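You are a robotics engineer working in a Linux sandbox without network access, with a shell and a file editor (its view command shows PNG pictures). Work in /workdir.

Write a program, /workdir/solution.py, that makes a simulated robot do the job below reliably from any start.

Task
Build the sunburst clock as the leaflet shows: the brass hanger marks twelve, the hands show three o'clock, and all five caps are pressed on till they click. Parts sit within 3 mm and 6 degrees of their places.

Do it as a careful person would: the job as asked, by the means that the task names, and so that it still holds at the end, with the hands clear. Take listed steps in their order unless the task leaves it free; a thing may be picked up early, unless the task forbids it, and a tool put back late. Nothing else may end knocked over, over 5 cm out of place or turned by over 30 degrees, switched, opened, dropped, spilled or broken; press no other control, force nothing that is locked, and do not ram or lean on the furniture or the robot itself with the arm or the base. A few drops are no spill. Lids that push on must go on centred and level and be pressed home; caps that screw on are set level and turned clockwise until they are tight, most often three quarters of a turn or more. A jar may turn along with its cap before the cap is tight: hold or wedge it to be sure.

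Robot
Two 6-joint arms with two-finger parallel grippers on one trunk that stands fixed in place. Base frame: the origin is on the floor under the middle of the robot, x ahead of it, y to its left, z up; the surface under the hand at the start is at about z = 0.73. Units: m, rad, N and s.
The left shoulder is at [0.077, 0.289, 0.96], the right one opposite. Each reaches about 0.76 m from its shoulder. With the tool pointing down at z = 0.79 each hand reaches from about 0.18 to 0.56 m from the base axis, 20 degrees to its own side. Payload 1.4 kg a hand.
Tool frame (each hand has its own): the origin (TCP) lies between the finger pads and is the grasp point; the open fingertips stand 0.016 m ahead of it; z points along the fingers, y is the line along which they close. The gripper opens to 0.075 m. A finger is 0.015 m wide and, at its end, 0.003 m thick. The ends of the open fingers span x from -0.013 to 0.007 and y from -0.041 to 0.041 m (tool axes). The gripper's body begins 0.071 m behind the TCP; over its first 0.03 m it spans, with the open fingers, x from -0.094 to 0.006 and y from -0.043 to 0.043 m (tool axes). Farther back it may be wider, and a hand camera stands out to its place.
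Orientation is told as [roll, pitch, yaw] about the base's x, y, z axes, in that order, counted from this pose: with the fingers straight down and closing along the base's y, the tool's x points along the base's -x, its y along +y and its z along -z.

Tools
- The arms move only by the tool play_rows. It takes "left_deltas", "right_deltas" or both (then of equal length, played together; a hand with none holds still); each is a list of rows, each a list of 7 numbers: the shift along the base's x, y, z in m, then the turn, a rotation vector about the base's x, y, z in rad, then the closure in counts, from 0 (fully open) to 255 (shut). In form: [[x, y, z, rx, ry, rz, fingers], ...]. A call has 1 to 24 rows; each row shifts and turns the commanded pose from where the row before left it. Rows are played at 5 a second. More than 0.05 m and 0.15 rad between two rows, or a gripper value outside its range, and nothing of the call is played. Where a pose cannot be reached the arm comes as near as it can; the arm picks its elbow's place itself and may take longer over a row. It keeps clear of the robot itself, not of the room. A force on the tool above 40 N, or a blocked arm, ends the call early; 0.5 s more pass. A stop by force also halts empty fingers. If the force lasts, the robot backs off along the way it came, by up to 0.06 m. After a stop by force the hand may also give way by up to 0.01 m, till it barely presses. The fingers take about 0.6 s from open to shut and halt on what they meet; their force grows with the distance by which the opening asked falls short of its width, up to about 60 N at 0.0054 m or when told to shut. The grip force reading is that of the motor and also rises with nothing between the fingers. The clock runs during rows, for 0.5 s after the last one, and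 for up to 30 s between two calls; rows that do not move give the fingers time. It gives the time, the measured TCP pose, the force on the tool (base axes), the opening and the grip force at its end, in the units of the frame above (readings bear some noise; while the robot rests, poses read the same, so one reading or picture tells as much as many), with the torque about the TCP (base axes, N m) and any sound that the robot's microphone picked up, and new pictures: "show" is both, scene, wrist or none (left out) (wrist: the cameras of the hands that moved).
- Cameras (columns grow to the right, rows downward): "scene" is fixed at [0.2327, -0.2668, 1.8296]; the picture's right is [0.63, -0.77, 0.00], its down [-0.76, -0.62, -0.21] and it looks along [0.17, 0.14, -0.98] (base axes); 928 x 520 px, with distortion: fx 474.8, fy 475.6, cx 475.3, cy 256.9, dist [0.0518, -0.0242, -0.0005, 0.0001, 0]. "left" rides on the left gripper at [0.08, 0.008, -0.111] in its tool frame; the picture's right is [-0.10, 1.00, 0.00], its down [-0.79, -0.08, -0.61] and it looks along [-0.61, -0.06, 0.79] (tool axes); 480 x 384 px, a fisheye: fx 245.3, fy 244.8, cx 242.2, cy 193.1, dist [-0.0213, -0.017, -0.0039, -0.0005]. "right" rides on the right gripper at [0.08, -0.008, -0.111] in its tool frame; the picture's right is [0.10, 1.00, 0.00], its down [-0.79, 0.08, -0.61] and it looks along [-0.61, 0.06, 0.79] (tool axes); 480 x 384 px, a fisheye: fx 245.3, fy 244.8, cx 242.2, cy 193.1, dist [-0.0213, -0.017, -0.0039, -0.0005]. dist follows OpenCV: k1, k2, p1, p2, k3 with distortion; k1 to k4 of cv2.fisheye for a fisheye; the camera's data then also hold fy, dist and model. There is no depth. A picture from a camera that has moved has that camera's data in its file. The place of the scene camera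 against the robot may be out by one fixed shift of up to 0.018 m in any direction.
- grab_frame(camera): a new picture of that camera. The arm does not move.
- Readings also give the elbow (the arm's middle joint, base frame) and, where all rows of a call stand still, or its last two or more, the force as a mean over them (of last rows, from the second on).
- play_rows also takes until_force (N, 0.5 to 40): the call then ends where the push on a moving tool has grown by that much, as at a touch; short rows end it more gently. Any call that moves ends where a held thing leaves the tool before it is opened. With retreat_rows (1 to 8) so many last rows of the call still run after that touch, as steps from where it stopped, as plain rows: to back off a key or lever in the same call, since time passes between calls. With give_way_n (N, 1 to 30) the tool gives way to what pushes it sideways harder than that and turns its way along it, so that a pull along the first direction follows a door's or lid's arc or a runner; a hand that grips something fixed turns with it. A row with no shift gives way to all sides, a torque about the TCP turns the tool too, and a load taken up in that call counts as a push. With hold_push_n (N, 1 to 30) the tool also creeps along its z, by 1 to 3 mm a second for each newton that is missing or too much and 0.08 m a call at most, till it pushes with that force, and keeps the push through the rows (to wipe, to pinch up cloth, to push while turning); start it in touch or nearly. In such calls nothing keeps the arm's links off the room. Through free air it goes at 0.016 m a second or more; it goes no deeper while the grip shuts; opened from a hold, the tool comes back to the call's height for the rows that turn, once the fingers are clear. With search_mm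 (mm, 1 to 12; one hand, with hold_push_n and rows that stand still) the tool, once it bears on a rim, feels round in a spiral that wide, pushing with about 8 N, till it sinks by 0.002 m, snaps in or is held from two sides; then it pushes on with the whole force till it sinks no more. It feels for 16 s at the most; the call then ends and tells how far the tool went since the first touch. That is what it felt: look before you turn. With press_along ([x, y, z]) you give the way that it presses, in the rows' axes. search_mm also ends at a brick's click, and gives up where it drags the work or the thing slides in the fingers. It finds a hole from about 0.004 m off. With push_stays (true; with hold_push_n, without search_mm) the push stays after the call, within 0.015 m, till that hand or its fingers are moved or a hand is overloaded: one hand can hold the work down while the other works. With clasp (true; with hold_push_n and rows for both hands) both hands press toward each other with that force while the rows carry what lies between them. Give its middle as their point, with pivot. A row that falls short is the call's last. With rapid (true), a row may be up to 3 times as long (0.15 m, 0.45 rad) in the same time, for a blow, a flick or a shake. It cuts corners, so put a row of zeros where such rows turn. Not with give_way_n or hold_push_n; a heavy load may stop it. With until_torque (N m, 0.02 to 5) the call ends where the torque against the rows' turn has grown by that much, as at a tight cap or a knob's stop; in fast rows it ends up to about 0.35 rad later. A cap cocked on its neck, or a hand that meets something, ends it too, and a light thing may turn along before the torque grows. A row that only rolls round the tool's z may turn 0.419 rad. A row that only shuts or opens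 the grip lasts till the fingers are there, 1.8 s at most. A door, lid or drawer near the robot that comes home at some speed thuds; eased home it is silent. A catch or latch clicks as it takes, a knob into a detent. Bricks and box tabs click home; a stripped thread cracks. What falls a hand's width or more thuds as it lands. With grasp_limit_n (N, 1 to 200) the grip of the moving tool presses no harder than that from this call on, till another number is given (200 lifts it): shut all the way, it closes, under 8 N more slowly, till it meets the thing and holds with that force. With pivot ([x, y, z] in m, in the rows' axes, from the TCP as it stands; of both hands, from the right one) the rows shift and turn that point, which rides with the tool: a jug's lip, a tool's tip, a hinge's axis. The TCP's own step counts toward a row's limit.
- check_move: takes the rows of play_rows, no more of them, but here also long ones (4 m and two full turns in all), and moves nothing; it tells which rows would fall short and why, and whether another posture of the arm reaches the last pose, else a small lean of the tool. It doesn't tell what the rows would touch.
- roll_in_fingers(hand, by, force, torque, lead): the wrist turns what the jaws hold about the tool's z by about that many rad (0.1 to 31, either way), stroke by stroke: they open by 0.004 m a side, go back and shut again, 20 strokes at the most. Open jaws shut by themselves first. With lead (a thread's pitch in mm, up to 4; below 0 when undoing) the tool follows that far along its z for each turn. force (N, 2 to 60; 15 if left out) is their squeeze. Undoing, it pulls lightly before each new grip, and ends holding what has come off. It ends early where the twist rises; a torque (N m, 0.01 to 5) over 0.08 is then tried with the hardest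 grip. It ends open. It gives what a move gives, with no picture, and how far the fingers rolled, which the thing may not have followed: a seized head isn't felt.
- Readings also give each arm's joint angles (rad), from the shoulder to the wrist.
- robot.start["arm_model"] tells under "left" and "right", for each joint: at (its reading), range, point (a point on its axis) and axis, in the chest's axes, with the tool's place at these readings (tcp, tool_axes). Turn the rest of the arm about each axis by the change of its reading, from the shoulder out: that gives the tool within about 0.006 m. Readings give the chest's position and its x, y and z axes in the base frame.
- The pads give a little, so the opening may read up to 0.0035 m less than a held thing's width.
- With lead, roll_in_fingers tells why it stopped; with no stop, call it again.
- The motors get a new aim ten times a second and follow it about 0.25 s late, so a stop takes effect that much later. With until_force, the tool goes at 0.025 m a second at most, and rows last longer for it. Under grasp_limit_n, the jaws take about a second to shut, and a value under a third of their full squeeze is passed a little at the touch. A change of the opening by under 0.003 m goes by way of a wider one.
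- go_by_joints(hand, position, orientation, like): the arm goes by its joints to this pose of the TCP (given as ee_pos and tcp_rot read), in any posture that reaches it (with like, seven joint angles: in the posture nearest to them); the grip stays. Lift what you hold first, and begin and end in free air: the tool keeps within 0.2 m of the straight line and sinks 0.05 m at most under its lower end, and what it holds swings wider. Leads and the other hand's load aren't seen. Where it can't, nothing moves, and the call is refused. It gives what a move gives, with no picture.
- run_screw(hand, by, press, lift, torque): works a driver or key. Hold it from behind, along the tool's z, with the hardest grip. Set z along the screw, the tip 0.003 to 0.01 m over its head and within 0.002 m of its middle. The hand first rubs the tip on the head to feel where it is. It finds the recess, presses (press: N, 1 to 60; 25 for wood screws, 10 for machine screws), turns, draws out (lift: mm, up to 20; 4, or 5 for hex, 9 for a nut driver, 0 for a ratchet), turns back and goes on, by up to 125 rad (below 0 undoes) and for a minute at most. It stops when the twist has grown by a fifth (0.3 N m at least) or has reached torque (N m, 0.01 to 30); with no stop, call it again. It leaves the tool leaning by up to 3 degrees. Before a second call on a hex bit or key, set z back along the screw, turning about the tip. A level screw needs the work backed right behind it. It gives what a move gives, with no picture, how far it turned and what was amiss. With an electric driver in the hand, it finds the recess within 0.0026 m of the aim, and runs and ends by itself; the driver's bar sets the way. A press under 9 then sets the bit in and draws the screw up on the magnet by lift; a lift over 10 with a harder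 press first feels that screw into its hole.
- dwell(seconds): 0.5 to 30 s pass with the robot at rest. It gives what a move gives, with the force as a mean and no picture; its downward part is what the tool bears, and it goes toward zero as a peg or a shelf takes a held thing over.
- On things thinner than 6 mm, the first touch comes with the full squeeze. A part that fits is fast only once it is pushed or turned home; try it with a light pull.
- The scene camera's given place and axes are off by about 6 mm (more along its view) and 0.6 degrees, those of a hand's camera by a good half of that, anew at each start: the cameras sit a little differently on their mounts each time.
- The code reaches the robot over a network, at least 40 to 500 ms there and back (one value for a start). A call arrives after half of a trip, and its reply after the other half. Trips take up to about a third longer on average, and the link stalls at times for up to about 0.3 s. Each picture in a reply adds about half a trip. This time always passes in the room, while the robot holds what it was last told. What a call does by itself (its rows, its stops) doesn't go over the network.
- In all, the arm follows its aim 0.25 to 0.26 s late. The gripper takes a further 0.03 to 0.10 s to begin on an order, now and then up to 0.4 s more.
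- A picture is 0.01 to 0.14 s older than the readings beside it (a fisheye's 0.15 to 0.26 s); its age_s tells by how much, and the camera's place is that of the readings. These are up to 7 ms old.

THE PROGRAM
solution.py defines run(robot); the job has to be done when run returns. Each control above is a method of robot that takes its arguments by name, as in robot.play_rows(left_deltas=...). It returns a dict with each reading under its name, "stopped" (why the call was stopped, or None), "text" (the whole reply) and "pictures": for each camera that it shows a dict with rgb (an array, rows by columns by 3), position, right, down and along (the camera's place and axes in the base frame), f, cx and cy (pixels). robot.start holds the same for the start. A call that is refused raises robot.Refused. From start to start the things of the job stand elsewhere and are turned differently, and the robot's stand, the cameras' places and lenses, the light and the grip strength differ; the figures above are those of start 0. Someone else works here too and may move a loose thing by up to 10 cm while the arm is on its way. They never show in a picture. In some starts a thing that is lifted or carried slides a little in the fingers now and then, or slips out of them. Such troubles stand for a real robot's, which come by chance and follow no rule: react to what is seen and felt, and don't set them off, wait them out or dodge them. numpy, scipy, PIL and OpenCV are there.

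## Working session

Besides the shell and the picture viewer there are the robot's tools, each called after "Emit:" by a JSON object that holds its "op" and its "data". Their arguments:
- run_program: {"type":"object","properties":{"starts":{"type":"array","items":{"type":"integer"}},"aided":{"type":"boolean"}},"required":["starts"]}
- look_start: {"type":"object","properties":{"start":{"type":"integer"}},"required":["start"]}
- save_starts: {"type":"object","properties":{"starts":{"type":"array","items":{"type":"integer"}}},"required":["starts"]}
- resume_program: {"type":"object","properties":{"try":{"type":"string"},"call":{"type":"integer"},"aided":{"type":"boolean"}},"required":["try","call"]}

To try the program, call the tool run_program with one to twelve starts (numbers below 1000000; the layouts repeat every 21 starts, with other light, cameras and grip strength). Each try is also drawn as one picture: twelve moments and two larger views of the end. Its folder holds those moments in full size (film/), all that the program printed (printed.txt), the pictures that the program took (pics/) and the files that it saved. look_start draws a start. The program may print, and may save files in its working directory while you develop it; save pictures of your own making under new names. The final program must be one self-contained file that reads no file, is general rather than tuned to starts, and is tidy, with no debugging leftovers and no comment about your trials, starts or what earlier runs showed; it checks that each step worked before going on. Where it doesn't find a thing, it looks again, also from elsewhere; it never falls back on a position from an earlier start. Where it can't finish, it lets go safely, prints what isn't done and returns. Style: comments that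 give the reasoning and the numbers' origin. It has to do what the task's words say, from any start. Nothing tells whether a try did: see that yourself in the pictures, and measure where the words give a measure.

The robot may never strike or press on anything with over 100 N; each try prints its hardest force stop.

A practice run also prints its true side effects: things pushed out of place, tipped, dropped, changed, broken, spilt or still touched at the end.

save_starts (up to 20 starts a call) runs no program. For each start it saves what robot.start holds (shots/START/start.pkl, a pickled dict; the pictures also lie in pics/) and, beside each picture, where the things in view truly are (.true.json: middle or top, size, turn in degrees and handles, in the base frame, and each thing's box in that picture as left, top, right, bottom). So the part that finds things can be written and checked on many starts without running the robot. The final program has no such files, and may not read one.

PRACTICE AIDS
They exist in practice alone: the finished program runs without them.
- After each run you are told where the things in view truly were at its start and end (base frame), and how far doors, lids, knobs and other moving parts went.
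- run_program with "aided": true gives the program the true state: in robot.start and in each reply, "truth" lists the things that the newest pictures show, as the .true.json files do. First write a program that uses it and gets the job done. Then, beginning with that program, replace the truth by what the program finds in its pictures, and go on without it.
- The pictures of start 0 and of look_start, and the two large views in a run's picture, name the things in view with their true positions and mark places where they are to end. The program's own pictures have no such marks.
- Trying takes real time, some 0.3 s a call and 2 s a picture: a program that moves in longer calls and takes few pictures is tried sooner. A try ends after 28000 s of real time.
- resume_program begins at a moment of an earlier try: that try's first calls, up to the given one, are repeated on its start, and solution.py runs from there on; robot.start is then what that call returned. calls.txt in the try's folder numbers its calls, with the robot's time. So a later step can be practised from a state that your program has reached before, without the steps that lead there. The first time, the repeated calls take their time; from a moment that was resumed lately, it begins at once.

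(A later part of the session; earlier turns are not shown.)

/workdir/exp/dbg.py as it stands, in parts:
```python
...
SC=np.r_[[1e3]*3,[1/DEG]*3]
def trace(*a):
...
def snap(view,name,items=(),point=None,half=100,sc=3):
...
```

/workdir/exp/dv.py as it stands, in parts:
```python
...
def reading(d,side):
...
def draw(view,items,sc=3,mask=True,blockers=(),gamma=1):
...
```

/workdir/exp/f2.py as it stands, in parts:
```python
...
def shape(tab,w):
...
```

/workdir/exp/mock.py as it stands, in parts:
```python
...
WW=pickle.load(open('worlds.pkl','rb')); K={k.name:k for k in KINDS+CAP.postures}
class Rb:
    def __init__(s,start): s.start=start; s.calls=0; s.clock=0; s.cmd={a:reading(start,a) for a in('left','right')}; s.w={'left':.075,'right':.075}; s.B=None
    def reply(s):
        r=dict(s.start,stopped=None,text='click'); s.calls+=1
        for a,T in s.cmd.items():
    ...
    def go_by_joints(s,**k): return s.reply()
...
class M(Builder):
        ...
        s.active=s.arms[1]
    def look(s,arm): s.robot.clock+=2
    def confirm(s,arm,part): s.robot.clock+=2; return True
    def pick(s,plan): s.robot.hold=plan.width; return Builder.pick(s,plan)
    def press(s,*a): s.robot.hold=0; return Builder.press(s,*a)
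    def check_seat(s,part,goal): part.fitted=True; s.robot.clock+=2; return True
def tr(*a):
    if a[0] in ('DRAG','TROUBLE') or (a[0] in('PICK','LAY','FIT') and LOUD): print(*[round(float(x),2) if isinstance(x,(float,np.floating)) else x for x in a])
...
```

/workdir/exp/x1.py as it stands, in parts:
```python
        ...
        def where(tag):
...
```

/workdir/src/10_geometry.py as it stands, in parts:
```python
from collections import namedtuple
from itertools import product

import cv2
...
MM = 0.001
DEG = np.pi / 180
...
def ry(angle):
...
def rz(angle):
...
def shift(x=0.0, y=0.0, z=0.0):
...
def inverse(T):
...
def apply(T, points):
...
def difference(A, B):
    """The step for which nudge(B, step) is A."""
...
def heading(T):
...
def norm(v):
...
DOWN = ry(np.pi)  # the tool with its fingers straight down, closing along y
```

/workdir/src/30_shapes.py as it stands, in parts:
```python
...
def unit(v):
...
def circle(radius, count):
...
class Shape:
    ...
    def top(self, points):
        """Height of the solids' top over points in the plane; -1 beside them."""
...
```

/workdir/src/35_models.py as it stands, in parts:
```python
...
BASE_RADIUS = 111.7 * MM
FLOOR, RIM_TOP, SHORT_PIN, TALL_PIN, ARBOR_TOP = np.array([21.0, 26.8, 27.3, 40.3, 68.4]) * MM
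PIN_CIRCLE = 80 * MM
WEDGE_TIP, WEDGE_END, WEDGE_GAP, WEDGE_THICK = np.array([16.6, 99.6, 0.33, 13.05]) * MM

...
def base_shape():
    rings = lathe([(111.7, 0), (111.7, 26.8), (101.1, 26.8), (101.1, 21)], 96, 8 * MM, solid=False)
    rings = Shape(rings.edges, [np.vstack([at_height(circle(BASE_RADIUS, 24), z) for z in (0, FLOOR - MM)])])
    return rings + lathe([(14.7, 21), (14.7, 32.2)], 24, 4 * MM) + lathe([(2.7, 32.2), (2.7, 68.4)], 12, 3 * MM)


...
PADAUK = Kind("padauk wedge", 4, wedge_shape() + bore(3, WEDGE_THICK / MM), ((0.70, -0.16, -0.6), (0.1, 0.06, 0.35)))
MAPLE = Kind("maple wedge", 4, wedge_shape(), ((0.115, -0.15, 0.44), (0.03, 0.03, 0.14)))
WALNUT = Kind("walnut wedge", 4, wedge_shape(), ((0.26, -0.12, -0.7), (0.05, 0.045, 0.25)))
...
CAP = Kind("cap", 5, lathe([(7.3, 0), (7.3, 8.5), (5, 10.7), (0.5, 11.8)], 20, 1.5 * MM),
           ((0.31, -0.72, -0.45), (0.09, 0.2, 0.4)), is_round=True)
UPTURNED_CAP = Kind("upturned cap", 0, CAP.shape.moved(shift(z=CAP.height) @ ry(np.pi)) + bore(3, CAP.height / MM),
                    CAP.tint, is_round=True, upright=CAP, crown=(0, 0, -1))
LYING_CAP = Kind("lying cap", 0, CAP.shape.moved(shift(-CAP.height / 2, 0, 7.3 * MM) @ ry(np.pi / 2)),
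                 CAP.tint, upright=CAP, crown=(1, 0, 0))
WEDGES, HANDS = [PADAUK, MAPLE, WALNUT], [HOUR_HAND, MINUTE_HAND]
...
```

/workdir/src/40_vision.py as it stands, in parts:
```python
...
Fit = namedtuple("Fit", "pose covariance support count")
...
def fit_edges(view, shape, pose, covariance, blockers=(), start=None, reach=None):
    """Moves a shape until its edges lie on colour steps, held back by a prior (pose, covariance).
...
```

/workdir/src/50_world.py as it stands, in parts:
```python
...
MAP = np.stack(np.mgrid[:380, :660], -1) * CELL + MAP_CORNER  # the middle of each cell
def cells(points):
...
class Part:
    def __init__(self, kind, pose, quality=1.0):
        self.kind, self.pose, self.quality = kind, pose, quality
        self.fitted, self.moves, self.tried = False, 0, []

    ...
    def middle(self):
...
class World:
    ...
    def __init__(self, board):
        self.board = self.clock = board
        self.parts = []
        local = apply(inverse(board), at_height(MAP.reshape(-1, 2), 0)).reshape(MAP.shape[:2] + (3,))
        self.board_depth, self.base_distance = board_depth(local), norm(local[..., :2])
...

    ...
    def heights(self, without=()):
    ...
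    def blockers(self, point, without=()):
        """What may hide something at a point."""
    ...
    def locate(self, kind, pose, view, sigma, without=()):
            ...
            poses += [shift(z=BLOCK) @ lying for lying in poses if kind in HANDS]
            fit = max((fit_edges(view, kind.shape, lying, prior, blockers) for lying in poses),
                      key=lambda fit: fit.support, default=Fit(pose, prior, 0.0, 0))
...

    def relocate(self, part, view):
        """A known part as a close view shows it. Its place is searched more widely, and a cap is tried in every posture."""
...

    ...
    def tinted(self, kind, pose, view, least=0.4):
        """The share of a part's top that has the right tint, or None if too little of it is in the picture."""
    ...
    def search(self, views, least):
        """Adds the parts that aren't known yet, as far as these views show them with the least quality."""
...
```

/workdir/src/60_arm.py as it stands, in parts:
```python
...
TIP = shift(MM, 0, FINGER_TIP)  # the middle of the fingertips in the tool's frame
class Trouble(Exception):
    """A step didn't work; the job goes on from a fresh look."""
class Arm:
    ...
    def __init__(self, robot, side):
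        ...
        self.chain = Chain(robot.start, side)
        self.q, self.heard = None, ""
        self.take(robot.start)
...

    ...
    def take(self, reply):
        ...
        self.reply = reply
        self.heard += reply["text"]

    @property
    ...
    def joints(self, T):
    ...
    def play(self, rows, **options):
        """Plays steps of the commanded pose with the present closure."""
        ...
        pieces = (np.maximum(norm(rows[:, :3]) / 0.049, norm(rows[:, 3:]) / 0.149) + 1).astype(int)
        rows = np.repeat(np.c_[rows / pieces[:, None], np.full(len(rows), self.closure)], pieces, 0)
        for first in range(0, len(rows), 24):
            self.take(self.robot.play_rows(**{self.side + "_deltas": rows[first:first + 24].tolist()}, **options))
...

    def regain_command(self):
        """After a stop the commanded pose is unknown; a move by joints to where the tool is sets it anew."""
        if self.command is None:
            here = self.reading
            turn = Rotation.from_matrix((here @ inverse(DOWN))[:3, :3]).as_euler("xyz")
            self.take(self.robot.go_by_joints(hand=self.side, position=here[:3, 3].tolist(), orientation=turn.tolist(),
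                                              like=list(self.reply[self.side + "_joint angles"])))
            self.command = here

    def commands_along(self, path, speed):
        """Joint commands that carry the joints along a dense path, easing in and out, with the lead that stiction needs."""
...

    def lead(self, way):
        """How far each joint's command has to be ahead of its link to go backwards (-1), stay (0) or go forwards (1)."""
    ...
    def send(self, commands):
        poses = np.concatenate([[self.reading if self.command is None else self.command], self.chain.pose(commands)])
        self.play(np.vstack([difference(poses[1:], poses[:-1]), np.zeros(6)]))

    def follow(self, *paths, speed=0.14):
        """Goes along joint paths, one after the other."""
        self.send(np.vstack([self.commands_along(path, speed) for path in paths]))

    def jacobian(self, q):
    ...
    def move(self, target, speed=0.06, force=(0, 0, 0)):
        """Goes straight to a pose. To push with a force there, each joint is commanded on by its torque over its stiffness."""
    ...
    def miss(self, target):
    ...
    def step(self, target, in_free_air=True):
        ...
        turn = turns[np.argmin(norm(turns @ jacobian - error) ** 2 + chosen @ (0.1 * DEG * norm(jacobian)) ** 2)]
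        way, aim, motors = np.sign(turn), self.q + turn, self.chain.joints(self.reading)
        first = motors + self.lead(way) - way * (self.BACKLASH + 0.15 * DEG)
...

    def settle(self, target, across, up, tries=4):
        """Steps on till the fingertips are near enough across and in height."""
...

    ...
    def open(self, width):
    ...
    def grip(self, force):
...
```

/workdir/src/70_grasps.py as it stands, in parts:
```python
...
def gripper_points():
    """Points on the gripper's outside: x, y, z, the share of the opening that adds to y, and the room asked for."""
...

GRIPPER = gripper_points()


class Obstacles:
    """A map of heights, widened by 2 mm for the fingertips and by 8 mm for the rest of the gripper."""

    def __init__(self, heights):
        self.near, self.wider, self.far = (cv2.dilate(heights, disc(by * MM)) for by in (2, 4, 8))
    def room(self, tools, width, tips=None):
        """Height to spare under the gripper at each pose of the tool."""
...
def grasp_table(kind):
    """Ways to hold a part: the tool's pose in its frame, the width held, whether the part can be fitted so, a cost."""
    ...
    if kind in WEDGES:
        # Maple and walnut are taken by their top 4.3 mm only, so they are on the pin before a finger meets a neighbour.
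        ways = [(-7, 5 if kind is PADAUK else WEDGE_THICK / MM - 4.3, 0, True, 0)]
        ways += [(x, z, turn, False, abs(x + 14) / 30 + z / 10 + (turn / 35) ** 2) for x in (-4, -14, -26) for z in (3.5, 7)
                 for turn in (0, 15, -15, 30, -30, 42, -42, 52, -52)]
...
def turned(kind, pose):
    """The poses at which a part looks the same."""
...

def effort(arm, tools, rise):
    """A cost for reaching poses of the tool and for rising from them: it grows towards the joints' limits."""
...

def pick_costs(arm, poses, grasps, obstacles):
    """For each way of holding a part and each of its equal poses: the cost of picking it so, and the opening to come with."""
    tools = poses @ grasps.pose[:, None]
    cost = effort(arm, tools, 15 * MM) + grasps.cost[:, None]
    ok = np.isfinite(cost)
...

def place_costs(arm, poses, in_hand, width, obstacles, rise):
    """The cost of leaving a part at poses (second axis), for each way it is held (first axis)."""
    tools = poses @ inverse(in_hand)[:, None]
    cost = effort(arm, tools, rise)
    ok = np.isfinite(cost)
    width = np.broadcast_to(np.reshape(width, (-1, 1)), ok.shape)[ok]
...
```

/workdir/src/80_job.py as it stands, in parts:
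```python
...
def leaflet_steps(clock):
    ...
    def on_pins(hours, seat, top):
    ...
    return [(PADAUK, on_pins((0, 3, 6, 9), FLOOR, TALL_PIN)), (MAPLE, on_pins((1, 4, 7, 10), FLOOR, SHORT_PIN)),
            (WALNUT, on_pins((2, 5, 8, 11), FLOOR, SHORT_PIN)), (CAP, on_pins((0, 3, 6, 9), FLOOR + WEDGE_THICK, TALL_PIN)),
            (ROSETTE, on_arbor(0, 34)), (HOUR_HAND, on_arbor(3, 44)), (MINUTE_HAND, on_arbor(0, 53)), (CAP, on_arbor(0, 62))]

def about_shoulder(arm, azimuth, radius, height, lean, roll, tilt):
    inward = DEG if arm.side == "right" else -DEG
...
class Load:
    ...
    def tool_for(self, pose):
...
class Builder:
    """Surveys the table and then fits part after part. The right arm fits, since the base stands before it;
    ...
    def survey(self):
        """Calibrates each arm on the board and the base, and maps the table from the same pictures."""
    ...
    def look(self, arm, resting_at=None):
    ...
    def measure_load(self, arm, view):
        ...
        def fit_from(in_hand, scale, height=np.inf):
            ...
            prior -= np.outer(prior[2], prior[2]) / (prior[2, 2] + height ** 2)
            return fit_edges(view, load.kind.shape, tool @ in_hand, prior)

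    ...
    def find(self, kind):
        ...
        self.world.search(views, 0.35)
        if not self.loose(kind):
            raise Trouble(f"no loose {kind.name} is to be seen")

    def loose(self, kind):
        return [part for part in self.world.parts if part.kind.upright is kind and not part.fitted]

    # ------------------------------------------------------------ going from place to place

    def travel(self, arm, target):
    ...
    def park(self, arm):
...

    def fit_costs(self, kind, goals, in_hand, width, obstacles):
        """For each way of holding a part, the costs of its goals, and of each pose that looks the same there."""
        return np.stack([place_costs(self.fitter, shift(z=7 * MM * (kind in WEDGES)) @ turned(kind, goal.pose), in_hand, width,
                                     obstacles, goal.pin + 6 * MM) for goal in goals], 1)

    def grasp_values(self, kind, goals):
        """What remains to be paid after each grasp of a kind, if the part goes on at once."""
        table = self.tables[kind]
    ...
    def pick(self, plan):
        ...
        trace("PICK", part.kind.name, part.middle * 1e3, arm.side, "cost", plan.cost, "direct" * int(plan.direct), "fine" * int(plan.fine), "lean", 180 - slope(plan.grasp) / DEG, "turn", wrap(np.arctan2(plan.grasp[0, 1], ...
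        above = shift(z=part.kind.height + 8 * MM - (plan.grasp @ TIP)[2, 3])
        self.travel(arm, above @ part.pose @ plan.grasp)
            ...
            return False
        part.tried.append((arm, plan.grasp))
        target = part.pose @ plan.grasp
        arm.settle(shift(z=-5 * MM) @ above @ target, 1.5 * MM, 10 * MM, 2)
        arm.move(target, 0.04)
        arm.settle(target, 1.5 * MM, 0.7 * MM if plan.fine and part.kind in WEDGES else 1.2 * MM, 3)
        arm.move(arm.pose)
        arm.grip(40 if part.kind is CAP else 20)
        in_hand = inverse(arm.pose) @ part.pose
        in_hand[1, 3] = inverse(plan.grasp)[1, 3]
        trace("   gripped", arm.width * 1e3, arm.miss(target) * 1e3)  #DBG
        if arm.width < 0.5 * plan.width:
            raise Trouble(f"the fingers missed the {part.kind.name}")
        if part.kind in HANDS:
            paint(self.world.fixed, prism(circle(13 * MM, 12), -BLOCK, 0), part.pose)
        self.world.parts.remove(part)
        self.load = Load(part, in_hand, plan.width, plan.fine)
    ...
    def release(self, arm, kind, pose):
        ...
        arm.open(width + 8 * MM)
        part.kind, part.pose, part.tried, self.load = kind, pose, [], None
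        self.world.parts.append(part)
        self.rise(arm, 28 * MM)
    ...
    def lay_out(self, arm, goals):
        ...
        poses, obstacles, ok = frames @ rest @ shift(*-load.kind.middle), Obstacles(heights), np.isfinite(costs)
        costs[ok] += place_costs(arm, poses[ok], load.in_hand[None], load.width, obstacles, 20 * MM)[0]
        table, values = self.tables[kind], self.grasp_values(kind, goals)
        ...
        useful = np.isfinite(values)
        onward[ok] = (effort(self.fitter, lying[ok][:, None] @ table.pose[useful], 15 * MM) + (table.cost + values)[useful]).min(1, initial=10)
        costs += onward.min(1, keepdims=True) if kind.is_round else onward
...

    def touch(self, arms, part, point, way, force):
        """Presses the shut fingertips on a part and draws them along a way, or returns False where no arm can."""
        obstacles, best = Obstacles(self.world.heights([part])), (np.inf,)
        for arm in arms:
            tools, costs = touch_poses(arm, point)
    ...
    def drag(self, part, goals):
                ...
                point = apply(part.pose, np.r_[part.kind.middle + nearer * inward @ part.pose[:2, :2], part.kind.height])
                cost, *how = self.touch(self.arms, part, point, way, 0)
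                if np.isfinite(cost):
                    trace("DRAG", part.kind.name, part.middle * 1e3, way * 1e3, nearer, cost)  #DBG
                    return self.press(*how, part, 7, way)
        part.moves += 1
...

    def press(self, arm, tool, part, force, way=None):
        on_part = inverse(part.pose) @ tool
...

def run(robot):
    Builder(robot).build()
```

```bash
cd /workdir
python3 - <<'E'
import re
def sub(path,a,b,n=1):
    s=open(path).read(); assert s.count(a)>=1,(path,a[:60]); open(path,'w').write(s.replace(a,b,n))
def between(path,a,b,new):
    s=open(path).read(); i=s.index(a); j=s.index(b,i); open(path,'w').write(s[:i]+new+s[j:])
G='src/10_geometry.py'; sub(G,'from collections import namedtuple\n','from collections import namedtuple\nfrom contextlib import suppress\n')
M='src/35_models.py'
sub(M,'np.array([21.0, 26.8, 27.3, 40.3, 68.4])','np.array([22.0, 26.8, 27.3, 40.3, 68.4])')
sub(M,'for z in (0, FLOOR - MM)','for z in (0, FLOOR - 2 * MM)')
A='src/60_arm.py'
sub(A,'self.q, self.heard = None, ""','self.q, self.snapped = None, False')
sub(A,'''        self.heard += reply["text"]
''','''        # A cap snaps as it goes home and pops as it comes off.
        sounds = str(reply.get("heard"))
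        home, off = max(sounds.rfind("snap"), sounds.rfind("click")), sounds.rfind("pop")
        self.snapped = self.snapped if home == off else home > off
''')
sub(A,'''        rows = np.repeat(np.c_[rows / pieces[:, None], np.full(len(rows), self.closure)], pieces, 0)
''','''        # The robot keeps four decimals of a row; what is rounded off goes into the next one, or the command would drift.
        rows = np.diff(np.cumsum(np.repeat(rows / pieces[:, None], pieces, 0), 0).round(4), axis=0, prepend=0)
        rows = np.c_[rows, np.full(len(rows), self.closure)]
''')
between(A,'    def regain_command','    def commands_along','''    def regain_command(self):
        """After a stop the commanded pose is unknown; a move by joints to where the tool is sets it anew."""
        if self.command is None:
            self.command = self.reading
            turn = Rotation.from_matrix((self.reading @ inverse(DOWN))[:3, :3]).as_euler("xyz")
            with suppress(self.robot.Refused):
                self.take(self.robot.go_by_joints(hand=self.side, position=self.reading[:3, 3].tolist(), orientation=turn.tolist(),
                                                  like=list(self.reply[self.side + "_joint angles"])))

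''')
between(A,'        way, aim, motors = np.sign(turn)','    def settle','''        if abs(turn).max() > 4 * DEG:
            return self.move(target, 0.04)
        way, aim, motors = np.sign(turn), self.q + turn, self.chain.joints(self.reading)
        first = motors + self.lead(way) - way * (self.BACKLASH + 0.15 * DEG)
        last = np.where(way, aim + self.lead(way), first)
        self.strain = np.zeros(6)
        # At the end the leads are taken back, so that the joints rest in the middle of their stiction.
        self.send(np.vstack([np.linspace(first, last, 4), last, last, last - self.lead(way) + self.lead(0) + way * self.BACKLASH]))
        if in_free_air:
            stuck = abs(self.chain.joints(self.reading) - motors) < 0.05 * DEG
            short = np.where(stuck, way * np.maximum(abs(turn), 0.15 * DEG), 0.5 * (aim - self.q)).clip(-0.25 * DEG, 0.25 * DEG)
            self.leads += short * abs(way) * (0.7 + 0.3 * np.outer((-1, 1), way))
            self.leads = self.leads.clip(*(np.outer((-1, 1), self.STICTION) + limit * DEG for limit in (-0.6, 0.6)))

''')
sub(A,'''        self.play(np.vstack([difference(poses[1:], poses[:-1]), np.zeros(6)]))
''','''        self.play(difference(poses[1:], poses[:-1]))
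''')
sub(A,'''        self.send(np.vstack([self.commands_along(path, speed) for path in paths]))
''','''        commands = np.vstack([self.commands_along(path, speed) for path in paths])
        self.send(np.vstack([commands, commands[-1]]))
''')
R='src/70_grasps.py'
between(R,'        # Maple and walnut are taken','        ways += [','''        # Maple and walnut are taken by their top 5 mm, so that the fingers stay above their neighbours on the clock.
        ways = [(-7, 5 if kind is PADAUK else 8, 0, True, 0)]
''')
between(R,'def effort','def pick_costs','''def effort(arm, tools, rise, care=0.3):
    """A cost for reaching poses of the tool and for rising from them. It grows towards the joints' limits and the trunk,
    and, by the care that the work needs, as the elbow stretches: the tool's height then scatters more and more."""
    q = arm.joints(tools)
    margin = np.minimum(arm.chain.margin(q), arm.chain.margin(arm.joints(shift(z=rise) @ tools)))
    # The robot keeps the camera and the gripper's body 0.18 m ahead of its middle, and the camera off the forearm.
    ends = apply(tools, np.array([(0.09, 0, -0.111), (-0.1, 0, -0.09)]))
    margin = np.minimum(margin, 5 * np.maximum(ends[..., 0] - 0.195, abs(ends[..., 1]) - 0.36).min(-1))
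    margin = np.minimum(margin, 2.8 - q[..., 2] + q[..., 3])
    scatter = (0.6 / np.sin(np.clip(q[..., 2], 0.2, np.pi / 2))) ** 4
    return np.where(margin > 0.02, 0.08 / (np.maximum(margin, 0) + 0.03) + np.minimum(care * scatter, 6), np.inf)


''')
sub(R,'cost = effort(arm, tools, 15 * MM) + grasps.cost[:, None]','cost = effort(arm, tools, 15 * MM, np.where(grasps.fine, 1.5, 0.3)[:, None]) + grasps.cost[:, None]')
sub(R,'def place_costs(arm, poses, in_hand, width, obstacles, rise):','def place_costs(arm, poses, in_hand, width, obstacles, rise, care):')
sub(R,'cost = effort(arm, tools, rise)\n','cost = effort(arm, tools, rise, care)\n')
sub(R,'''GRIPPER = gripper_points()

''','''GRIPPER = gripper_points()


def lowest_point(tool, width):
    return apply(tool, GRIPPER[:, :3] + np.outer(width * GRIPPER[:, 3], (0, 1, 0)))[:, 2].min()

''')
W='src/50_world.py'
sub(W,'self.fitted, self.moves, self.tried = False, 0, []','self.fitted, self.snapped, self.moves, self.tried = False, False, 0, []')
sub(W,'        self.parts = []\n','        self.parts, self.seats = [], []\n')
between(W,'            fit = max((fit_edges(view, kind.shape, lying','    def relocate','''            # On its pin a part lies lower than the map of heights allows; that is likelier than lying askew on top.
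            seated = [shift(*seat[:3, 3]) @ rz(heading(pose)) for other, seat in self.seats
                      if other is kind is not CAP and norm(seat[:2, 3] - pose[:2, 3]) < 8 * MM]
            fits = [fit_edges(view, kind.shape, lying, prior, blockers) for lying in seated + poses] + [Fit(pose, prior, 0.0, 0)]
            fit = fits[np.argmax([fit.support + 0.1 * (n < len(seated)) for n, fit in enumerate(fits)])]
            pose = fit.pose
        return Part(kind, pose, fit.support * min(1.0, (self.tinted(kind, pose, view) or 0) / 0.5))

''')
J='src/80_job.py'
sub(J,'(CAP, on_pins((0, 3, 6, 9), FLOOR + WEDGE_THICK, TALL_PIN))','(CAP, on_pins((0, 3, 6, 9), DIAL, TALL_PIN))')
sub(M,'PIN_CIRCLE = 80 * MM\n','DIAL = 35.6 * MM  # where a finger meets the top of a wedge that is in its place\nPIN_CIRCLE = 80 * MM\n')
sub(J,'''def about_shoulder''','''def has_reached(part, goal):
    """A wedge's turn on its pin is set right by its neighbours; a hand's is not."""
    step = difference(part.pose, goal.pose)
    if part.kind is CAP:
        return part.snapped and norm(step[:2]) < 10 * MM
    return norm(step[:3]) < 2.8 * MM and (part.kind.is_round or abs(step[5]) < (4 if part.kind in HANDS else 9) * DEG)


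def about_shoulder''')
sub(J,'''            return fit_edges(view, load.kind.shape, tool @ in_hand, prior)''','''            return fit_edges(view, load.kind.shape, tool @ in_hand, prior, self.world.blockers(tool[:3, 3]))''')
between(J,'    def fit_costs','    def grasp_values','''    def fit_costs(self, kind, goals, in_hand, width, obstacles):
        """For each way of holding a part, the costs of its goals, and of each pose that looks the same there.
        A wedge may be let go up to 9 mm above its seat."""
        return np.stack([place_costs(self.fitter, shift(z=9 * MM * (kind in WEDGES)) @ turned(kind, goal.pose), in_hand, width,
                                     obstacles, goal.pin + 6 * MM, 1.5) for goal in goals], 1)

''')
sub(J,'''        if not self.loose(kind):
            self.find(kind)
        plans =''','''        if not self.loose(kind):
            self.find(kind)
        for part, (n, goal) in product(self.loose(kind), enumerate(goals)):
            if has_reached(part, goal):
                trace("DONE", kind.name, goal.name, difference(part.pose, goal.pose) * SC)  #DBG
                part.fitted = True
                return goals.pop(n)
        plans =''')
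between(J,'        above = shift(z=part.kind.height + 8 * MM','        in_hand = inverse(arm.pose) @ part.pose','''        part.tried.append((arm, plan.grasp))
        above = shift(z=part.kind.height + 8 * MM - (plan.grasp @ TIP)[2, 3])
        self.travel(arm, above @ part.pose @ plan.grasp)
        arm.open(plan.opening)
        if not self.confirm(arm, part):
            part.tried.pop()
            return False
        target = part.pose @ plan.grasp
        arm.settle(shift(z=-5 * MM) @ above @ target, 1.5 * MM, 10 * MM, 2)
        arm.move(target, 0.04)
        if not arm.settle(target, 1.5 * MM, 1.2 * MM) and (norm(arm.miss(target)) > 5 * MM or arm.miss(target)[2] < -2 * MM):
            raise Trouble(f"the fingers didn't get down beside the {part.kind.name}")
        arm.grip(40 if part.kind is CAP else 20)
        arm.snapped = False
''')
sub(J,'''        part.kind, part.pose, part.tried, self.load = kind, pose, [], None
''','''        part.kind, part.pose, part.snapped, part.tried, self.load = kind, pose, arm.snapped, [], None
''')
sub(J,'obstacles, 20 * MM)[0]','obstacles, 20 * MM, 0.3)[0]')
sub(J,'table.pose[useful], 15 * MM)','table.pose[useful], 15 * MM, 1.5)')
sub(J,'''    def touch(self, arms, part, point, way, force):
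        """Presses the shut fingertips on a part and draws them along a way, or returns False where no arm can."""
        obstacles, best = Obstacles(self.world.heights([part])), (np.inf,)
        for arm in arms:''','''    def plan_touch(self, part, point, way):
        """The cost, the arm and the tool's pose for drawing the shut fingertips along a way from a point on a part."""
        obstacles, best = Obstacles(self.world.heights([part])), (np.inf,)
        for arm in self.arms:''')
sub(J,'self.touch(self.arms, part, point, way, 0)','self.plan_touch(part, point, way)')
sub(J,'return self.press(*how, part, 7, way)','return self.draw(*how, part, way)')
between(J,'    def press(self','def run(robot)','''    def draw(self, arm, tool, part, way):
        on_part = inverse(part.pose) @ tool
        self.travel(arm, shift(z=12 * MM) @ tool)
        arm.grip(20)
        if not self.confirm(arm, part):
            return
        tool = part.pose @ on_part
        arm.settle(shift(z=5 * MM) @ tool, 1.5 * MM, 3 * MM, 2)
        arm.move(tool, 0.03)
        # With 7 N the pads don't slip; wood slides on the table at about two thirds of the load.
        pull = 7 * (0.6 * unit(way) - (0, 0, 1))
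        arm.move(arm.pose, force=pull * (0, 0, 1))
        start = arm.pose
        arm.move(start, force=pull * (0.5, 0.5, 1))
        arm.move(shift(*way) @ start, 0.03, pull)
        trace("   dragged", (arm.pose - start)[:3, 3] * 1e3)  #DBG
        part.pose = shift(*(arm.pose - start)[:2, 3]) @ part.pose
        arm.move(arm.pose)
        self.rise(arm, 25 * MM)
        self.confirm(arm, part)

    # ------------------------------------------------------------ fitting

    def offset(self, pose):
        """The load's shift and turn from a pose, in that pose's axes."""
        return difference(inverse(pose) @ self.fitter.pose @ self.load.in_hand, np.eye(4))

    def hover(self, pose):
        """Brings the load to a pose by eye; a hole is only 0.55 mm wider than its pin all round."""
        for _ in range(3):
            self.fitter.settle(self.load.tool_for(pose), 0.5 * MM, 0.9 * MM)
            self.look(self.fitter)
            if norm(self.offset(pose)[:2]) < 0.7 * MM:
                break
        trace("   hover", self.offset(pose) * SC)  #DBG

    def fit(self, goals):
        """Sets the load on its pin and lets go. False if it is held in a way that suits no goal, or won't go on."""
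        arm, load, world = self.fitter, self.load, self.world
        costs = self.fit_costs(load.kind, goals, load.in_hand[None], load.width, Obstacles(world.heights()))[0]
        costs += 0.15 * norm(difference(np.array([load.tool_for(turned(load.kind, goal.pose)) for goal in goals]), arm.pose)[..., 3:])
        if np.isinf(costs.min()):
            return False
        g, k = np.unravel_index(costs.argmin(), costs.shape)
        seat, pin = turned(load.kind, goals[g].pose)[k], goals[g].pin
        trace("FIT", load.kind.name, goals[g].name, costs.min())  #DBG
        self.last_place = seat[:3, 3]
        if not (self.drop_in if load.kind in (MAPLE, WALNUT) else self.thread)(seat, pin):
            self.rise(arm, 20 * MM)
            load.part.moves -= 1
            return False
        part = self.release(arm, load.kind, seat)
        if not part.snapped:
            view = self.look(arm)
            seen = world.relocate(part, view)
            trace("   seat", seen.quality, difference(seen.pose, seat) * SC)  #DBG
            snap(view, "seat", [(part.kind.shape, seen.pose, ())], part.middle)  #DBG
            part.pose = seen.pose if seen.quality > 0.42 else seat
        return True

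    def thread(self, seat, pin):
        """Tries the load on its pin, at the place seen and then round it, and takes it down to its seat."""
        arm, load = self.fitter, self.load
        self.travel(arm, load.tool_for(seat @ shift(z=pin + 6 * MM)))
        self.look(arm)
        for aside in np.vstack([np.zeros((3, 2)), circle(0.9 * MM, 5), circle(1.7 * MM, 6)]):
            aim = seat @ shift(*aside)
            self.hover(aim @ shift(z=pin + 1.8 * MM))
            arm.step(load.tool_for(aim @ shift(z=pin - 6 * MM)), in_free_air=False)
            sunk = pin - self.offset(seat)[2]
            trace("   try", aside * 1e3, "sunk", sunk * 1e3, self.offset(seat) * SC, arm.reply["right_ft_force"])  #DBG
            # A cap goes only 2.5 mm onto its pin before it has to be pressed.
            if load.kind is CAP and sunk > 1.3 * MM and self.press_home():
                return True
            if load.kind is not CAP and sunk > 3.3 * MM:
                arm.move(load.tool_for(aim), 0.04)
                trace("   down", self.offset(seat) * SC)  #DBG
                return True
            if sunk < 1.5 * MM:
                # It stands on the pin, which tells how deep it sits in the fingers.
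                self.look(arm, resting_at=seat[2, 3] + pin)
            arm.step(shift(z=max(sunk, 0) + 2.5 * MM) @ arm.pose, in_free_air=False)
        return False

    def press_home(self):
        """A cap snaps on at 8 to 15 N. From about 25 N on the wrist folds, and the board may slide."""
        arm, start = self.fitter, self.fitter.pose
        for force in (10, 15, 20):
            if not arm.snapped:
                arm.move(start, force=(0, 0, -force))
                trace("   pressed", force, arm.miss(start) * 1e3, arm.reply["right_ft_force"], arm.snapped)  #DBG
        arm.move(start if not arm.snapped else shift(z=-2 * MM) @ start)
        return arm.snapped

    def drop_in(self, seat, pin):
        """The fingers would meet the neighbours before a wedge is on its short pin. So it is let go just above the pin
        and nudged to and fro between the open fingers; if they then shut on nothing, it has dropped into place."""
        arm, load = self.fitter, self.load
        beside = sum(np.sign(apply(inverse(seat), part.middle)[1]) for part in self.world.parts
                     if part.fitted and norm(part.pose[:3, 3] - seat[:3, 3]) < 0.05)
        clear = self.world.clock[2, 3] + DIAL + 1.5 * MM

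        def above_neighbours(pose):
            return shift(z=max(0, clear - lowest_point(load.tool_for(pose), load.width))) @ pose

        # It comes down 15 mm further out, where the gap is 4 mm wider on each side, and slides in over the rim and the pin.
        entry, over_pin = seat @ shift(15 * MM, -1.5 * MM * beside), above_neighbours(seat @ shift(z=pin + 1.5 * MM))
        low = shift(z=over_pin[2, 3] - seat[2, 3] + 1.5 * MM) @ entry
        self.travel(arm, load.tool_for(shift(z=WEDGE_THICK + 6 * MM) @ entry))
        self.look(arm)
        arm.settle(load.tool_for(shift(z=WEDGE_THICK + 3 * MM) @ entry), 1.5 * MM, 2.5 * MM, 2)
        arm.move(load.tool_for(low), 0.03)
        arm.settle(load.tool_for(low), 3 * MM, 1.2 * MM, 2)
        trace("   slot", self.offset(low) * SC, self.offset(seat)[2] * 1e3)  #DBG
        if self.offset(seat)[2] > WEDGE_THICK - MM:
            return False
        arm.move(load.tool_for(shift(z=MM) @ over_pin), 0.02)
        self.look(arm)
        # Beside the hole the pin holds the wedge up, with its point on the floor.
        perched = seat @ shift(z=pin) @ ry(-np.arcsin(pin / (PIN_CIRCLE - WEDGE_TIP)))
        for outward in np.array([0, 0, -0.8, 0.8, 0, -1.4, 1.4]) * MM:
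            self.hover(shift(*outward * seat[:3, 0]) @ over_pin)
            arm.open(arm.width + 4.5 * MM)
            cage = shift(z=clear - lowest_point(arm.pose, arm.width)) @ arm.pose
            for across in np.array([1, -1, 0]) * (-beside or 1):
                arm.move(shift(*3.5 * MM * across * seat[:3, 1]) @ cage, 0.015)
                trace("      cage", (inverse(seat) @ arm.pose - inverse(seat) @ cage)[:3, 3] * 1e3)  #DBG
            arm.settle(cage, 2 * MM, 0.9 * MM, 2)
            arm.grip(15)
            trace("   drop", outward * 1e3, "width", arm.width * 1e3, arm.miss(cage) * 1e3)  #DBG
            if arm.width < 0.5 * load.width:
                return True
            across = load.in_hand[1, 3]
            load.gripped = load.in_hand = inverse(arm.pose) @ shift(*outward * seat[:3, 0]) @ perched
            load.gripped[1, 3] = across
            self.look(arm)
            trace("   perched", self.offset(seat) * SC)  #DBG
            over_pin = above_neighbours(shift(z=1.5 * MM) @ perched)
        return False

    # ------------------------------------------------------------ all of it

    def recover(self):
        """After trouble: puts down what is still held, gets clear and looks round."""
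        arm, load = self.active, self.load
        if load and arm.width > 0.4 * load.width:
            with suppress(Trouble):
                if arm.snapped:
                    self.release(arm, CAP, arm.pose @ load.in_hand)
                else:
                    self.rise(arm, 20 * MM)
                    self.lay_out(arm, [])
        if self.load and arm.width > 0.4 * load.width:
            corners = apply(arm.pose @ load.in_hand, load.kind.tops * (1, 1, 0))
            with suppress(Trouble):
                arm.move(shift(z=-(corners[:, 2] - self.world.heights()[cells(corners)]).min().clip(0)) @ arm.pose)
        if self.load:
            self.load, self.last_place = None, arm.pose[:3, 3]
        with suppress(Trouble):
            arm.open(max(arm.width + 10 * MM, 30 * MM))
        with suppress(Trouble):
            self.rise(arm, 35 * MM)
        arm.regain_command()
        self.world.search([self.look(arm)], 0.55)

    def build(self):
        self.survey()
        steps = leaflet_steps(self.world.clock)
        self.world.seats = [(kind, goal.pose) for kind, goals in steps for goal in goals]
        for kind, goals in steps:
            for _ in range(8 * len(goals) + 8):
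                if not goals:
                    break
                try:
                    self.advance(kind, goals)
                except Trouble as trouble:
                    print(trouble)
                    trace("TROUBLE", trouble)  #DBG
                    self.recover()
            if goals:
                break
        with suppress(Trouble):
            self.park(self.active)
        for kind, goals in steps:
            for goal in goals:
                print("Not done:", kind.name, goal.name)


''')
E
cat > exp/sel.py <<'E'


# ---- development only: a part of the job, chosen by the start's number
import json
SEL = json.load(open('/workdir/exp/sel.json')).get(os.getcwd().split('start')[-1], {})
_steps = leaflet_steps
def leaflet_steps(clock):
    s = _steps(clock)
    if not SEL: return s
    return [(k, [g[i] for i in pick]) for (k, g), pick in zip(s, SEL['steps']) if pick]
_loose = Builder.loose
def loose(self, kind):
    parts = _loose(self, kind)
    if SEL.get('hard') and len(parts) > 1:
        busy = [p for p in parts if getattr(p, 'chosen', False)]
        if not busy:
            p = max(parts, key=lambda p: (p.kind is not p.kind.upright) + min(norm(p.middle[:2] - a.chain.root[:2]) for a in self.arms)); p.chosen = True
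            busy = [p]
        return busy
    return parts
Builder.loose = loose
E
echo '{}' > exp/sel.json
python3 - <<'E'
s=open('/workdir/exp/mock.py').read()
s=s.replace("text='click')","text='',heard='snap' if s.B and s.B.pressing else None)").replace("    def look(s,arm): s.robot.clock+=2","    pressing=False\n    def press_home(s):\n        s.pressing=True; r=Builder.press_home(s); s.pressing=False; return r\n    def drop_in(s,*a): s.robot.hold=0; return Builder.drop_in(s,*a)\n    def look(s,arm,resting_at=None): s.robot.clock+=2")
s=s.replace("def press(s,*a): s.robot.hold=0; return Builder.press(s,*a)","def draw(s,*a): s.robot.hold=0; return Builder.draw(s,*a)").replace("    def check_seat(s,part,goal): part.fitted=True; s.robot.clock+=2; return True\n","World.relocate=lambda s,part,view: part\n").replace("class Rb:\n","class Rb:\n    Refused=KeyError\n")
open('/workdir/exp/mock.py','w').write(s)
E
exp/build.sh exp/dbg.py; cd exp; OMP_NUM_THREADS=1 timeout 550 python3 mock.py 2 5 10 2>&1 | cut -c1-400 | tail -30
```

```text
Not done: cap on the arbor
2 calls 561 clock 1512 cpu 11  r1F r1F r1F l9L r1F r1F r1F l5L r1F r9L r1F r1F r2F l5L r1F r6L r1F r1F r2F r4L l5L r1F l5L l4L r1F r2F r1F r3F r8L r11L r14L r17L r20L r23L r26L r29L r32L r35L r38L r41L r44L r47L r50L r53L
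DRAG maple wedge [ 687. -550.  737.] [-35.  35.   0.] 0.0 1.84
5 calls 460 clock 1314 cpu 9  r1F r1F r2F r6L r1F r1F r3F l8L r1FD r12L r1F r1F r1F l5L r1F l5L r2F r1F l5L l4L r1F r6L r1F r10L r1F r1F r2F r6L r1F l10L r5L r1F
DRAG lying cap [659. -88. 737.] [ -0. -65.   0.] 0.0 1.24
10 calls 539 clock 1500 cpu 12  r1F r1F r1F l16L r1F r1F r1F r2F l5L r1F r1F r1F r1F l5L r1F r4L l5L r1F r5L r8L r8L r4L r1F r8L r4L r1F r11L r14L r17L r4L r1F r2F r3F r7L r1FD r12L r11L r14L r4L r1F
```

```bash
cd /workdir/exp; OMP_NUM_THREADS=1 timeout 550 python3 mock.py -v 2 10 2>&1 | cut -c1-200 | grep -E "cap" | grep -v "^FIT" | awk 'NR<=18 || NR>=46' | head -64
```

```text
PICK cap [441.  61. 744.] right cost 1.03 direct fine lean 7.0 turn 30.0 w 13.0 27.0
PICK cap [427. 133. 745.] right cost 1.58 direct fine lean 28.0 turn -60.0 w 13.0 27.0
PICK upturned cap [499.  48. 745.] right cost 4.27  fine lean 45.0 turn -45.0 w 13.0 27.0
LAY lying cap [392. -16. 739.] cost 1.18 onward 0.34 spare 51.96
PICK cap [483. 163. 744.] left cost 4.74  fine lean 0.0 turn -75.0 w 13.0 27.0
LAY cap [392.  48. 739.] cost 1.62 onward 10.0 spare 53.48
PICK cap [392.  48. 745.] right cost 1.06 direct fine lean 0.0 turn 45.0 w 13.0 27.0
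PICK upturned cap [626. 104. 744.] left cost 4.78  fine lean 40.0 turn 15.0 w 13.0 27.0
LAY lying cap [440.  96. 739.] cost 1.08 onward 0.29 spare 99.32
PICK lying cap [440.  96. 746.] left cost 4.46  fine lean 26.0 turn 0.0 w 13.0 27.0
LAY cap [408.  64. 739.] cost 1.61 onward 10.0 spare 68.76
PICK cap [408.  64. 745.] right cost 1.38 direct fine lean 15.0 turn 30.0 w 13.0 27.0
PICK lying cap [392. -16. 746.] right cost 8.14   lean 7.0 turn 0.0 w 13.0 27.0
LAY lying cap [408.  16. 739.] cost 0.83 onward 0.28 spare 68.76
PICK lying cap [408.  16. 746.] right cost 11.11   lean 28.0 turn 0.0 w 13.0 27.0
LAY lying cap [424.  32. 739.] cost 0.72 onward 0.28 spare 84.04
PICK lying cap [424.  32. 746.] right cost 14.11   lean 28.0 turn 0.0 w 13.0 27.0
LAY lying cap [424.  32. 739.] cost 0.7 onward 0.28 spare 84.04
PICK upturned cap [337.  70. 745.] right cost 4.3  fine lean 45.0 turn 75.0 w 13.0 27.0
LAY lying cap [408. -80. 739.] cost 1.15 onward 0.35 spare 68.76
PICK cap [477. 153. 736.] left cost 4.73  fine lean 0.0 turn -75.0 w 13.0 27.0
LAY cap [392.   0. 739.] cost 1.65 onward 0.78 spare 57.3
PICK cap [392.  -0. 745.] right cost 1.01 direct fine lean 0.0 turn 15.0 w 13.0 27.0
PICK upturned cap [ 654. -364.  736.] right cost 4.78  fine lean 40.0 turn -30.0 w 13.0 27.0
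LAY lying cap [ 424. -496.  739.] cost 1.32 onward 0.39 spare 79.97
PICK lying cap [408. -80. 746.] right cost 8.16   lean 7.0 turn 0.0 w 13.0 27.0
LAY lying cap [408. -80. 739.] cost 0.84 onward 0.28 spare 70.67
PICK lying cap [ 424. -496.  746.] right cost 8.16   lean 7.0 turn 0.0 w 13.0 27.0
LAY lying cap [ 424. -496.  739.] cost 0.84 onward 0.35 spare 80.22
PICK lying cap [ 424. -496.  746.] right cost 4.35  fine lean 26.0 turn 0.0 w 13.0 27.0
LAY cap [ 424. -496.  739.] cost 1.14 onward 0.7 spare 79.14
PICK cap [ 424. -496.  745.] right cost 0.67 direct fine lean 0.0 turn -45.0 w 13.0 27.0
PICK lying cap [408.  72. 745.] right cost 8.26   lean 28.0 turn 0.0 w 13.0 27.0
LAY lying cap [392. -16. 739.] cost 1.38 onward 0.37 spare 55.39
PICK lying cap [392. -16. 746.] right cost 4.37  fine lean 26.0 turn 0.0 w 13.0 27.0
LAY cap [392.   0. 739.] cost 1.36 onward 0.83 spare 59.21
PICK cap [392.   0. 745.] right cost 0.77 direct fine lean 0.0 turn -45.0 w 13.0 27.0
PICK lying cap [408. -80. 746.] right cost 11.12   lean 22.0 turn 0.0 w 13.0 27.0
LAY lying cap [424. -64. 739.] cost 0.73 onward 0.28 spare 85.95
PICK lying cap [424. -64. 746.] right cost 14.12   lean 28.0 turn 0.0 w 13.0 27.0
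LAY lying cap [440. -48. 739.] cost 0.69 onward 0.28 spare 101.23
PICK lying cap [440. -48. 746.] right cost 17.12   lean 28.0 turn 0.0 w 13.0 27.0
LAY lying cap [456. -32. 739.] cost 0.67 onward 0.28 spare 112.69
PICK lying cap [456. -32. 746.] right cost 4.28  fine lean 40.0 turn 0.0 w 13.0 27.0
LAY cap [424. -32. 739.] cost 1.61 onward 1.17 spare 89.77
PICK cap [424. -32. 745.] right cost 1.08 direct fine lean 15.0 turn 60.0 w 13.0 27.0
DRAG lying cap [659. -88. 737.] [ -0. -65.   0.] 0.0 1.24
PICK lying cap [ 659. -153.  737.] right cost 12.05   lean 40.0 turn 70.0 w 13.05 27.05
LAY lying cap [536. -80. 739.] cost 0.92 onward 0.27 spare 80.22
PICK lying cap [536. -80. 746.] right cost 11.22   lean 22.0 turn 0.0 w 13.0 27.0
LAY lying cap [504. -48. 739.] cost 0.75 onward 0.26 spare 102.89
PICK lying cap [504. -48. 746.] right cost 14.11   lean 34.0 turn 0.0 w 13.0 27.0
LAY lying cap [488. -32. 739.] cost 0.64 onward 0.27 spare 114.6
PICK lying cap [488. -32. 746.] right cost 4.27  fine lean 40.0 turn 0.0 w 13.0 27.0
LAY cap [408. -48. 739.] cost 1.32 onward 0.71 spare 72.58
PICK cap [408. -48. 745.] right cost 0.71 direct fine lean 0.0 turn 0.0 w 13.0 27.0
```

```bash
cd /workdir/exp; OMP_NUM_THREADS=1 python3 - <<'E'
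from dv import *
for kind in (LYING_CAP,UPTURNED_CAP):
    t=grasp_table(kind); flat=Obstacles(np.zeros(MAP.shape[:2]))
    for p,w in zip(t.pose[t.fine],t.width[t.fine]):
        T=(shift(.4,0)@p)[None]
        local=GRIPPER[:,:3]+np.outer(w*GRIPPER[:,3],(0,1,0)); z=apply(T[0],local)[:,2]-GRIPPER[:,4]
        print(kind.name,'z axis',p[:3,2],'x',p[:3,0],'room',flat.room(T,w)*1e3,GRIPPER[z.argmin(),:3]*1e3)
E
```

```text
lying cap z axis [-0.44  0.   -0.9 ] x [-0.9   0.    0.44] room [1.3] [-5.2   0.15 16.  ]
lying cap z axis [-0.64  0.   -0.77] x [ 0.77 -0.   -0.64] room [1.3] [ 7.   2.5 16. ]
lying cap z axis [-0.71  0.   -0.71] x [ 0.71 -0.   -0.71] room [1.3] [ 7.   2.5 16. ]
upturned cap z axis [-0.44  0.   -0.9 ] x [-0.9   0.    0.44] room [2.] [-5.2   0.15 16.  ]
upturned cap z axis [ 0.64  0.   -0.77] x [-0.77  0.   -0.64] room [2.] [ 7.   2.5 16. ]
upturned cap z axis [ 0.71  0.   -0.71] x [-0.71  0.   -0.71] room [2.] [ 7.   2.5 16. ]
```

```bash
cd /workdir/exp; cat > /tmp/dbg1.py <<'E'
import sys; sys.argv=['x']
exec(open('mock.py').read())
n=2
r=Rb(rp.load(f'/workdir/runs/007_start{n}')[0][2]); B=M(r); B.n=n; B.robot=r; r.B=B
op=Builder.plan
def plan(s,part,goals,*a,**k):
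    p=op(s,part,goals,*a,**k)
    if part.kind is LYING_CAP and p.cost>10:
        np.set_printoptions(precision=2)
        t=s.tables[LYING_CAP]; tools=part.pose@t.pose[t.fine]; ob=Obstacles(s.world.heights([part]))
        print(part.pose[:3,3],heading(part.pose)/DEG,effort(s.fitter,tools,.015,1.5),ob.room(tools,.013)*1e3,s.fitter.joints(tools)/DEG,t.cost[t.fine])
        for T in tools:
            pts=apply(T,GRIPPER[:,:3]); z=pts[:,2]-ob.far[cells(pts)]-GRIPPER[:,4]; print(GRIPPER[z.argmin(),:3],pts[z.argmin()],ob.far[cells(pts)][z.argmin()])
        sys.exit()
    return p
Builder.plan=plan
B.build()
E
OMP_NUM_THREADS=1 python3 /tmp/dbg1.py
```

```text
Traceback (most recent call last):
  File "/tmp/dbg1.py", line 2, in <module>
    exec(open('mock.py').read())
    ~~~~^^^^^^^^^^^^^^^^^^^^^^^^
  File "<string>", line 1, in <module>
ModuleNotFoundError: No module named 'dv'
```

```bash
cd /workdir/exp; PYTHONPATH=. OMP_NUM_THREADS=1 python3 /tmp/dbg1.py
```

```text
Traceback (most recent call last):
  File "/tmp/dbg1.py", line 2, in <module>
    exec(open('mock.py').read())
    ~~~~^^^^^^^^^^^^^^^^^^^^^^^^
  File "<string>", line 1, in <module>
  File "/workdir/exp/dv.py", line 2, in <module>
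    from solution import *
  File "/workdir/solution.py", line 5, in <module>
    import cv2
ModuleNotFoundError: No module named 'cv2'
```

```bash
cd /workdir/exp; cp /tmp/dbg1.py q2.py; OMP_NUM_THREADS=1 python3 q2.py
```

```text
Traceback (most recent call last):
  File "/workdir/exp/q2.py", line 17, in <module>
    B.build()
    ~~~~~~~^^
  File "/workdir/solution.py", line 1822, in build
    self.advance(kind, goals)
    ~~~~~~~~~~~~^^^^^^^^^^^^^
  File "/workdir/solution.py", line 1498, in advance
    if self.pick(plan):
       ~~~~~~~~~^^^^^^
  File "<string>", line 34, in pick
  File "/workdir/solution.py", line 1532, in pick
    trace("PICK", part.kind.name, part.middle * 1e3, arm.side, "cost", plan.cost, "direct" * int(plan.direct), "fine" * int(plan.fine), "lean", 180 - slope(plan.grasp) / DEG, "turn", wrap(np.arctan2(plan.grasp[0, 1], plan.grasp[1, 1]), np.pi) / DEG, "w", plan.width * 1e3, plan.opening * 1e3)  #DBG
    ~~~~~^^^^^^^^^^^^^^^^^^^^^^^^^^^^^^^^^^^^^^^^^^^^^^^^^^^^^^^^^^^^^^^^^^^^^^^^^^^^^^^^^^^^^^^^^^^^^^^^^^^^^^^^^^^^^^^^^^^^^^^^^^^^^^^^^^^^^^^^^^^^^^^^^^^^^^^^^^^^^^^^^^^^^^^^^^^^^^^^^^^^^^^^^^^^^^^^^^^^^^^^^^^^^^^^^^^^^^^^^^^^^^^^^^^^^^^^^^^^^^^^^^^^^^^^^^^^^^^^^^^^^^^^^^^^^^^^^^^^^^^^^^^
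  File "<string>", line 39, in tr
NameError: name 'SEQ' is not defined
```

```bash
cd /workdir/exp; sed -i 's/^n=2/n=2; SEQ=[]/' q2.py; OMP_NUM_THREADS=1 python3 q2.py 2>&1 | tail -12 | cut -c1-200
```

```text
[0.41 0.02 0.74] -90.00000000000001 [ inf 0.28 0.29] [-16.03 -19.85 -33.68] [[ 29.59  42.31  97.57  22.52 -24.84 124.53]
 [ 34.32  39.71  95.56  14.91 -34.74 -45.84]
 [ 32.57  39.53  99.06   8.62 -39.3  -45.42]] [0. 0. 0.]
[-0.08  0.02 -0.05] [ 0.43 -0.09  0.76] 0.77405
[ 0.1   0.   -0.12] [ 0.41 -0.15  0.78] 0.77405
[ 0.1   0.   -0.12] [ 0.41 -0.15  0.77] 0.77405
```

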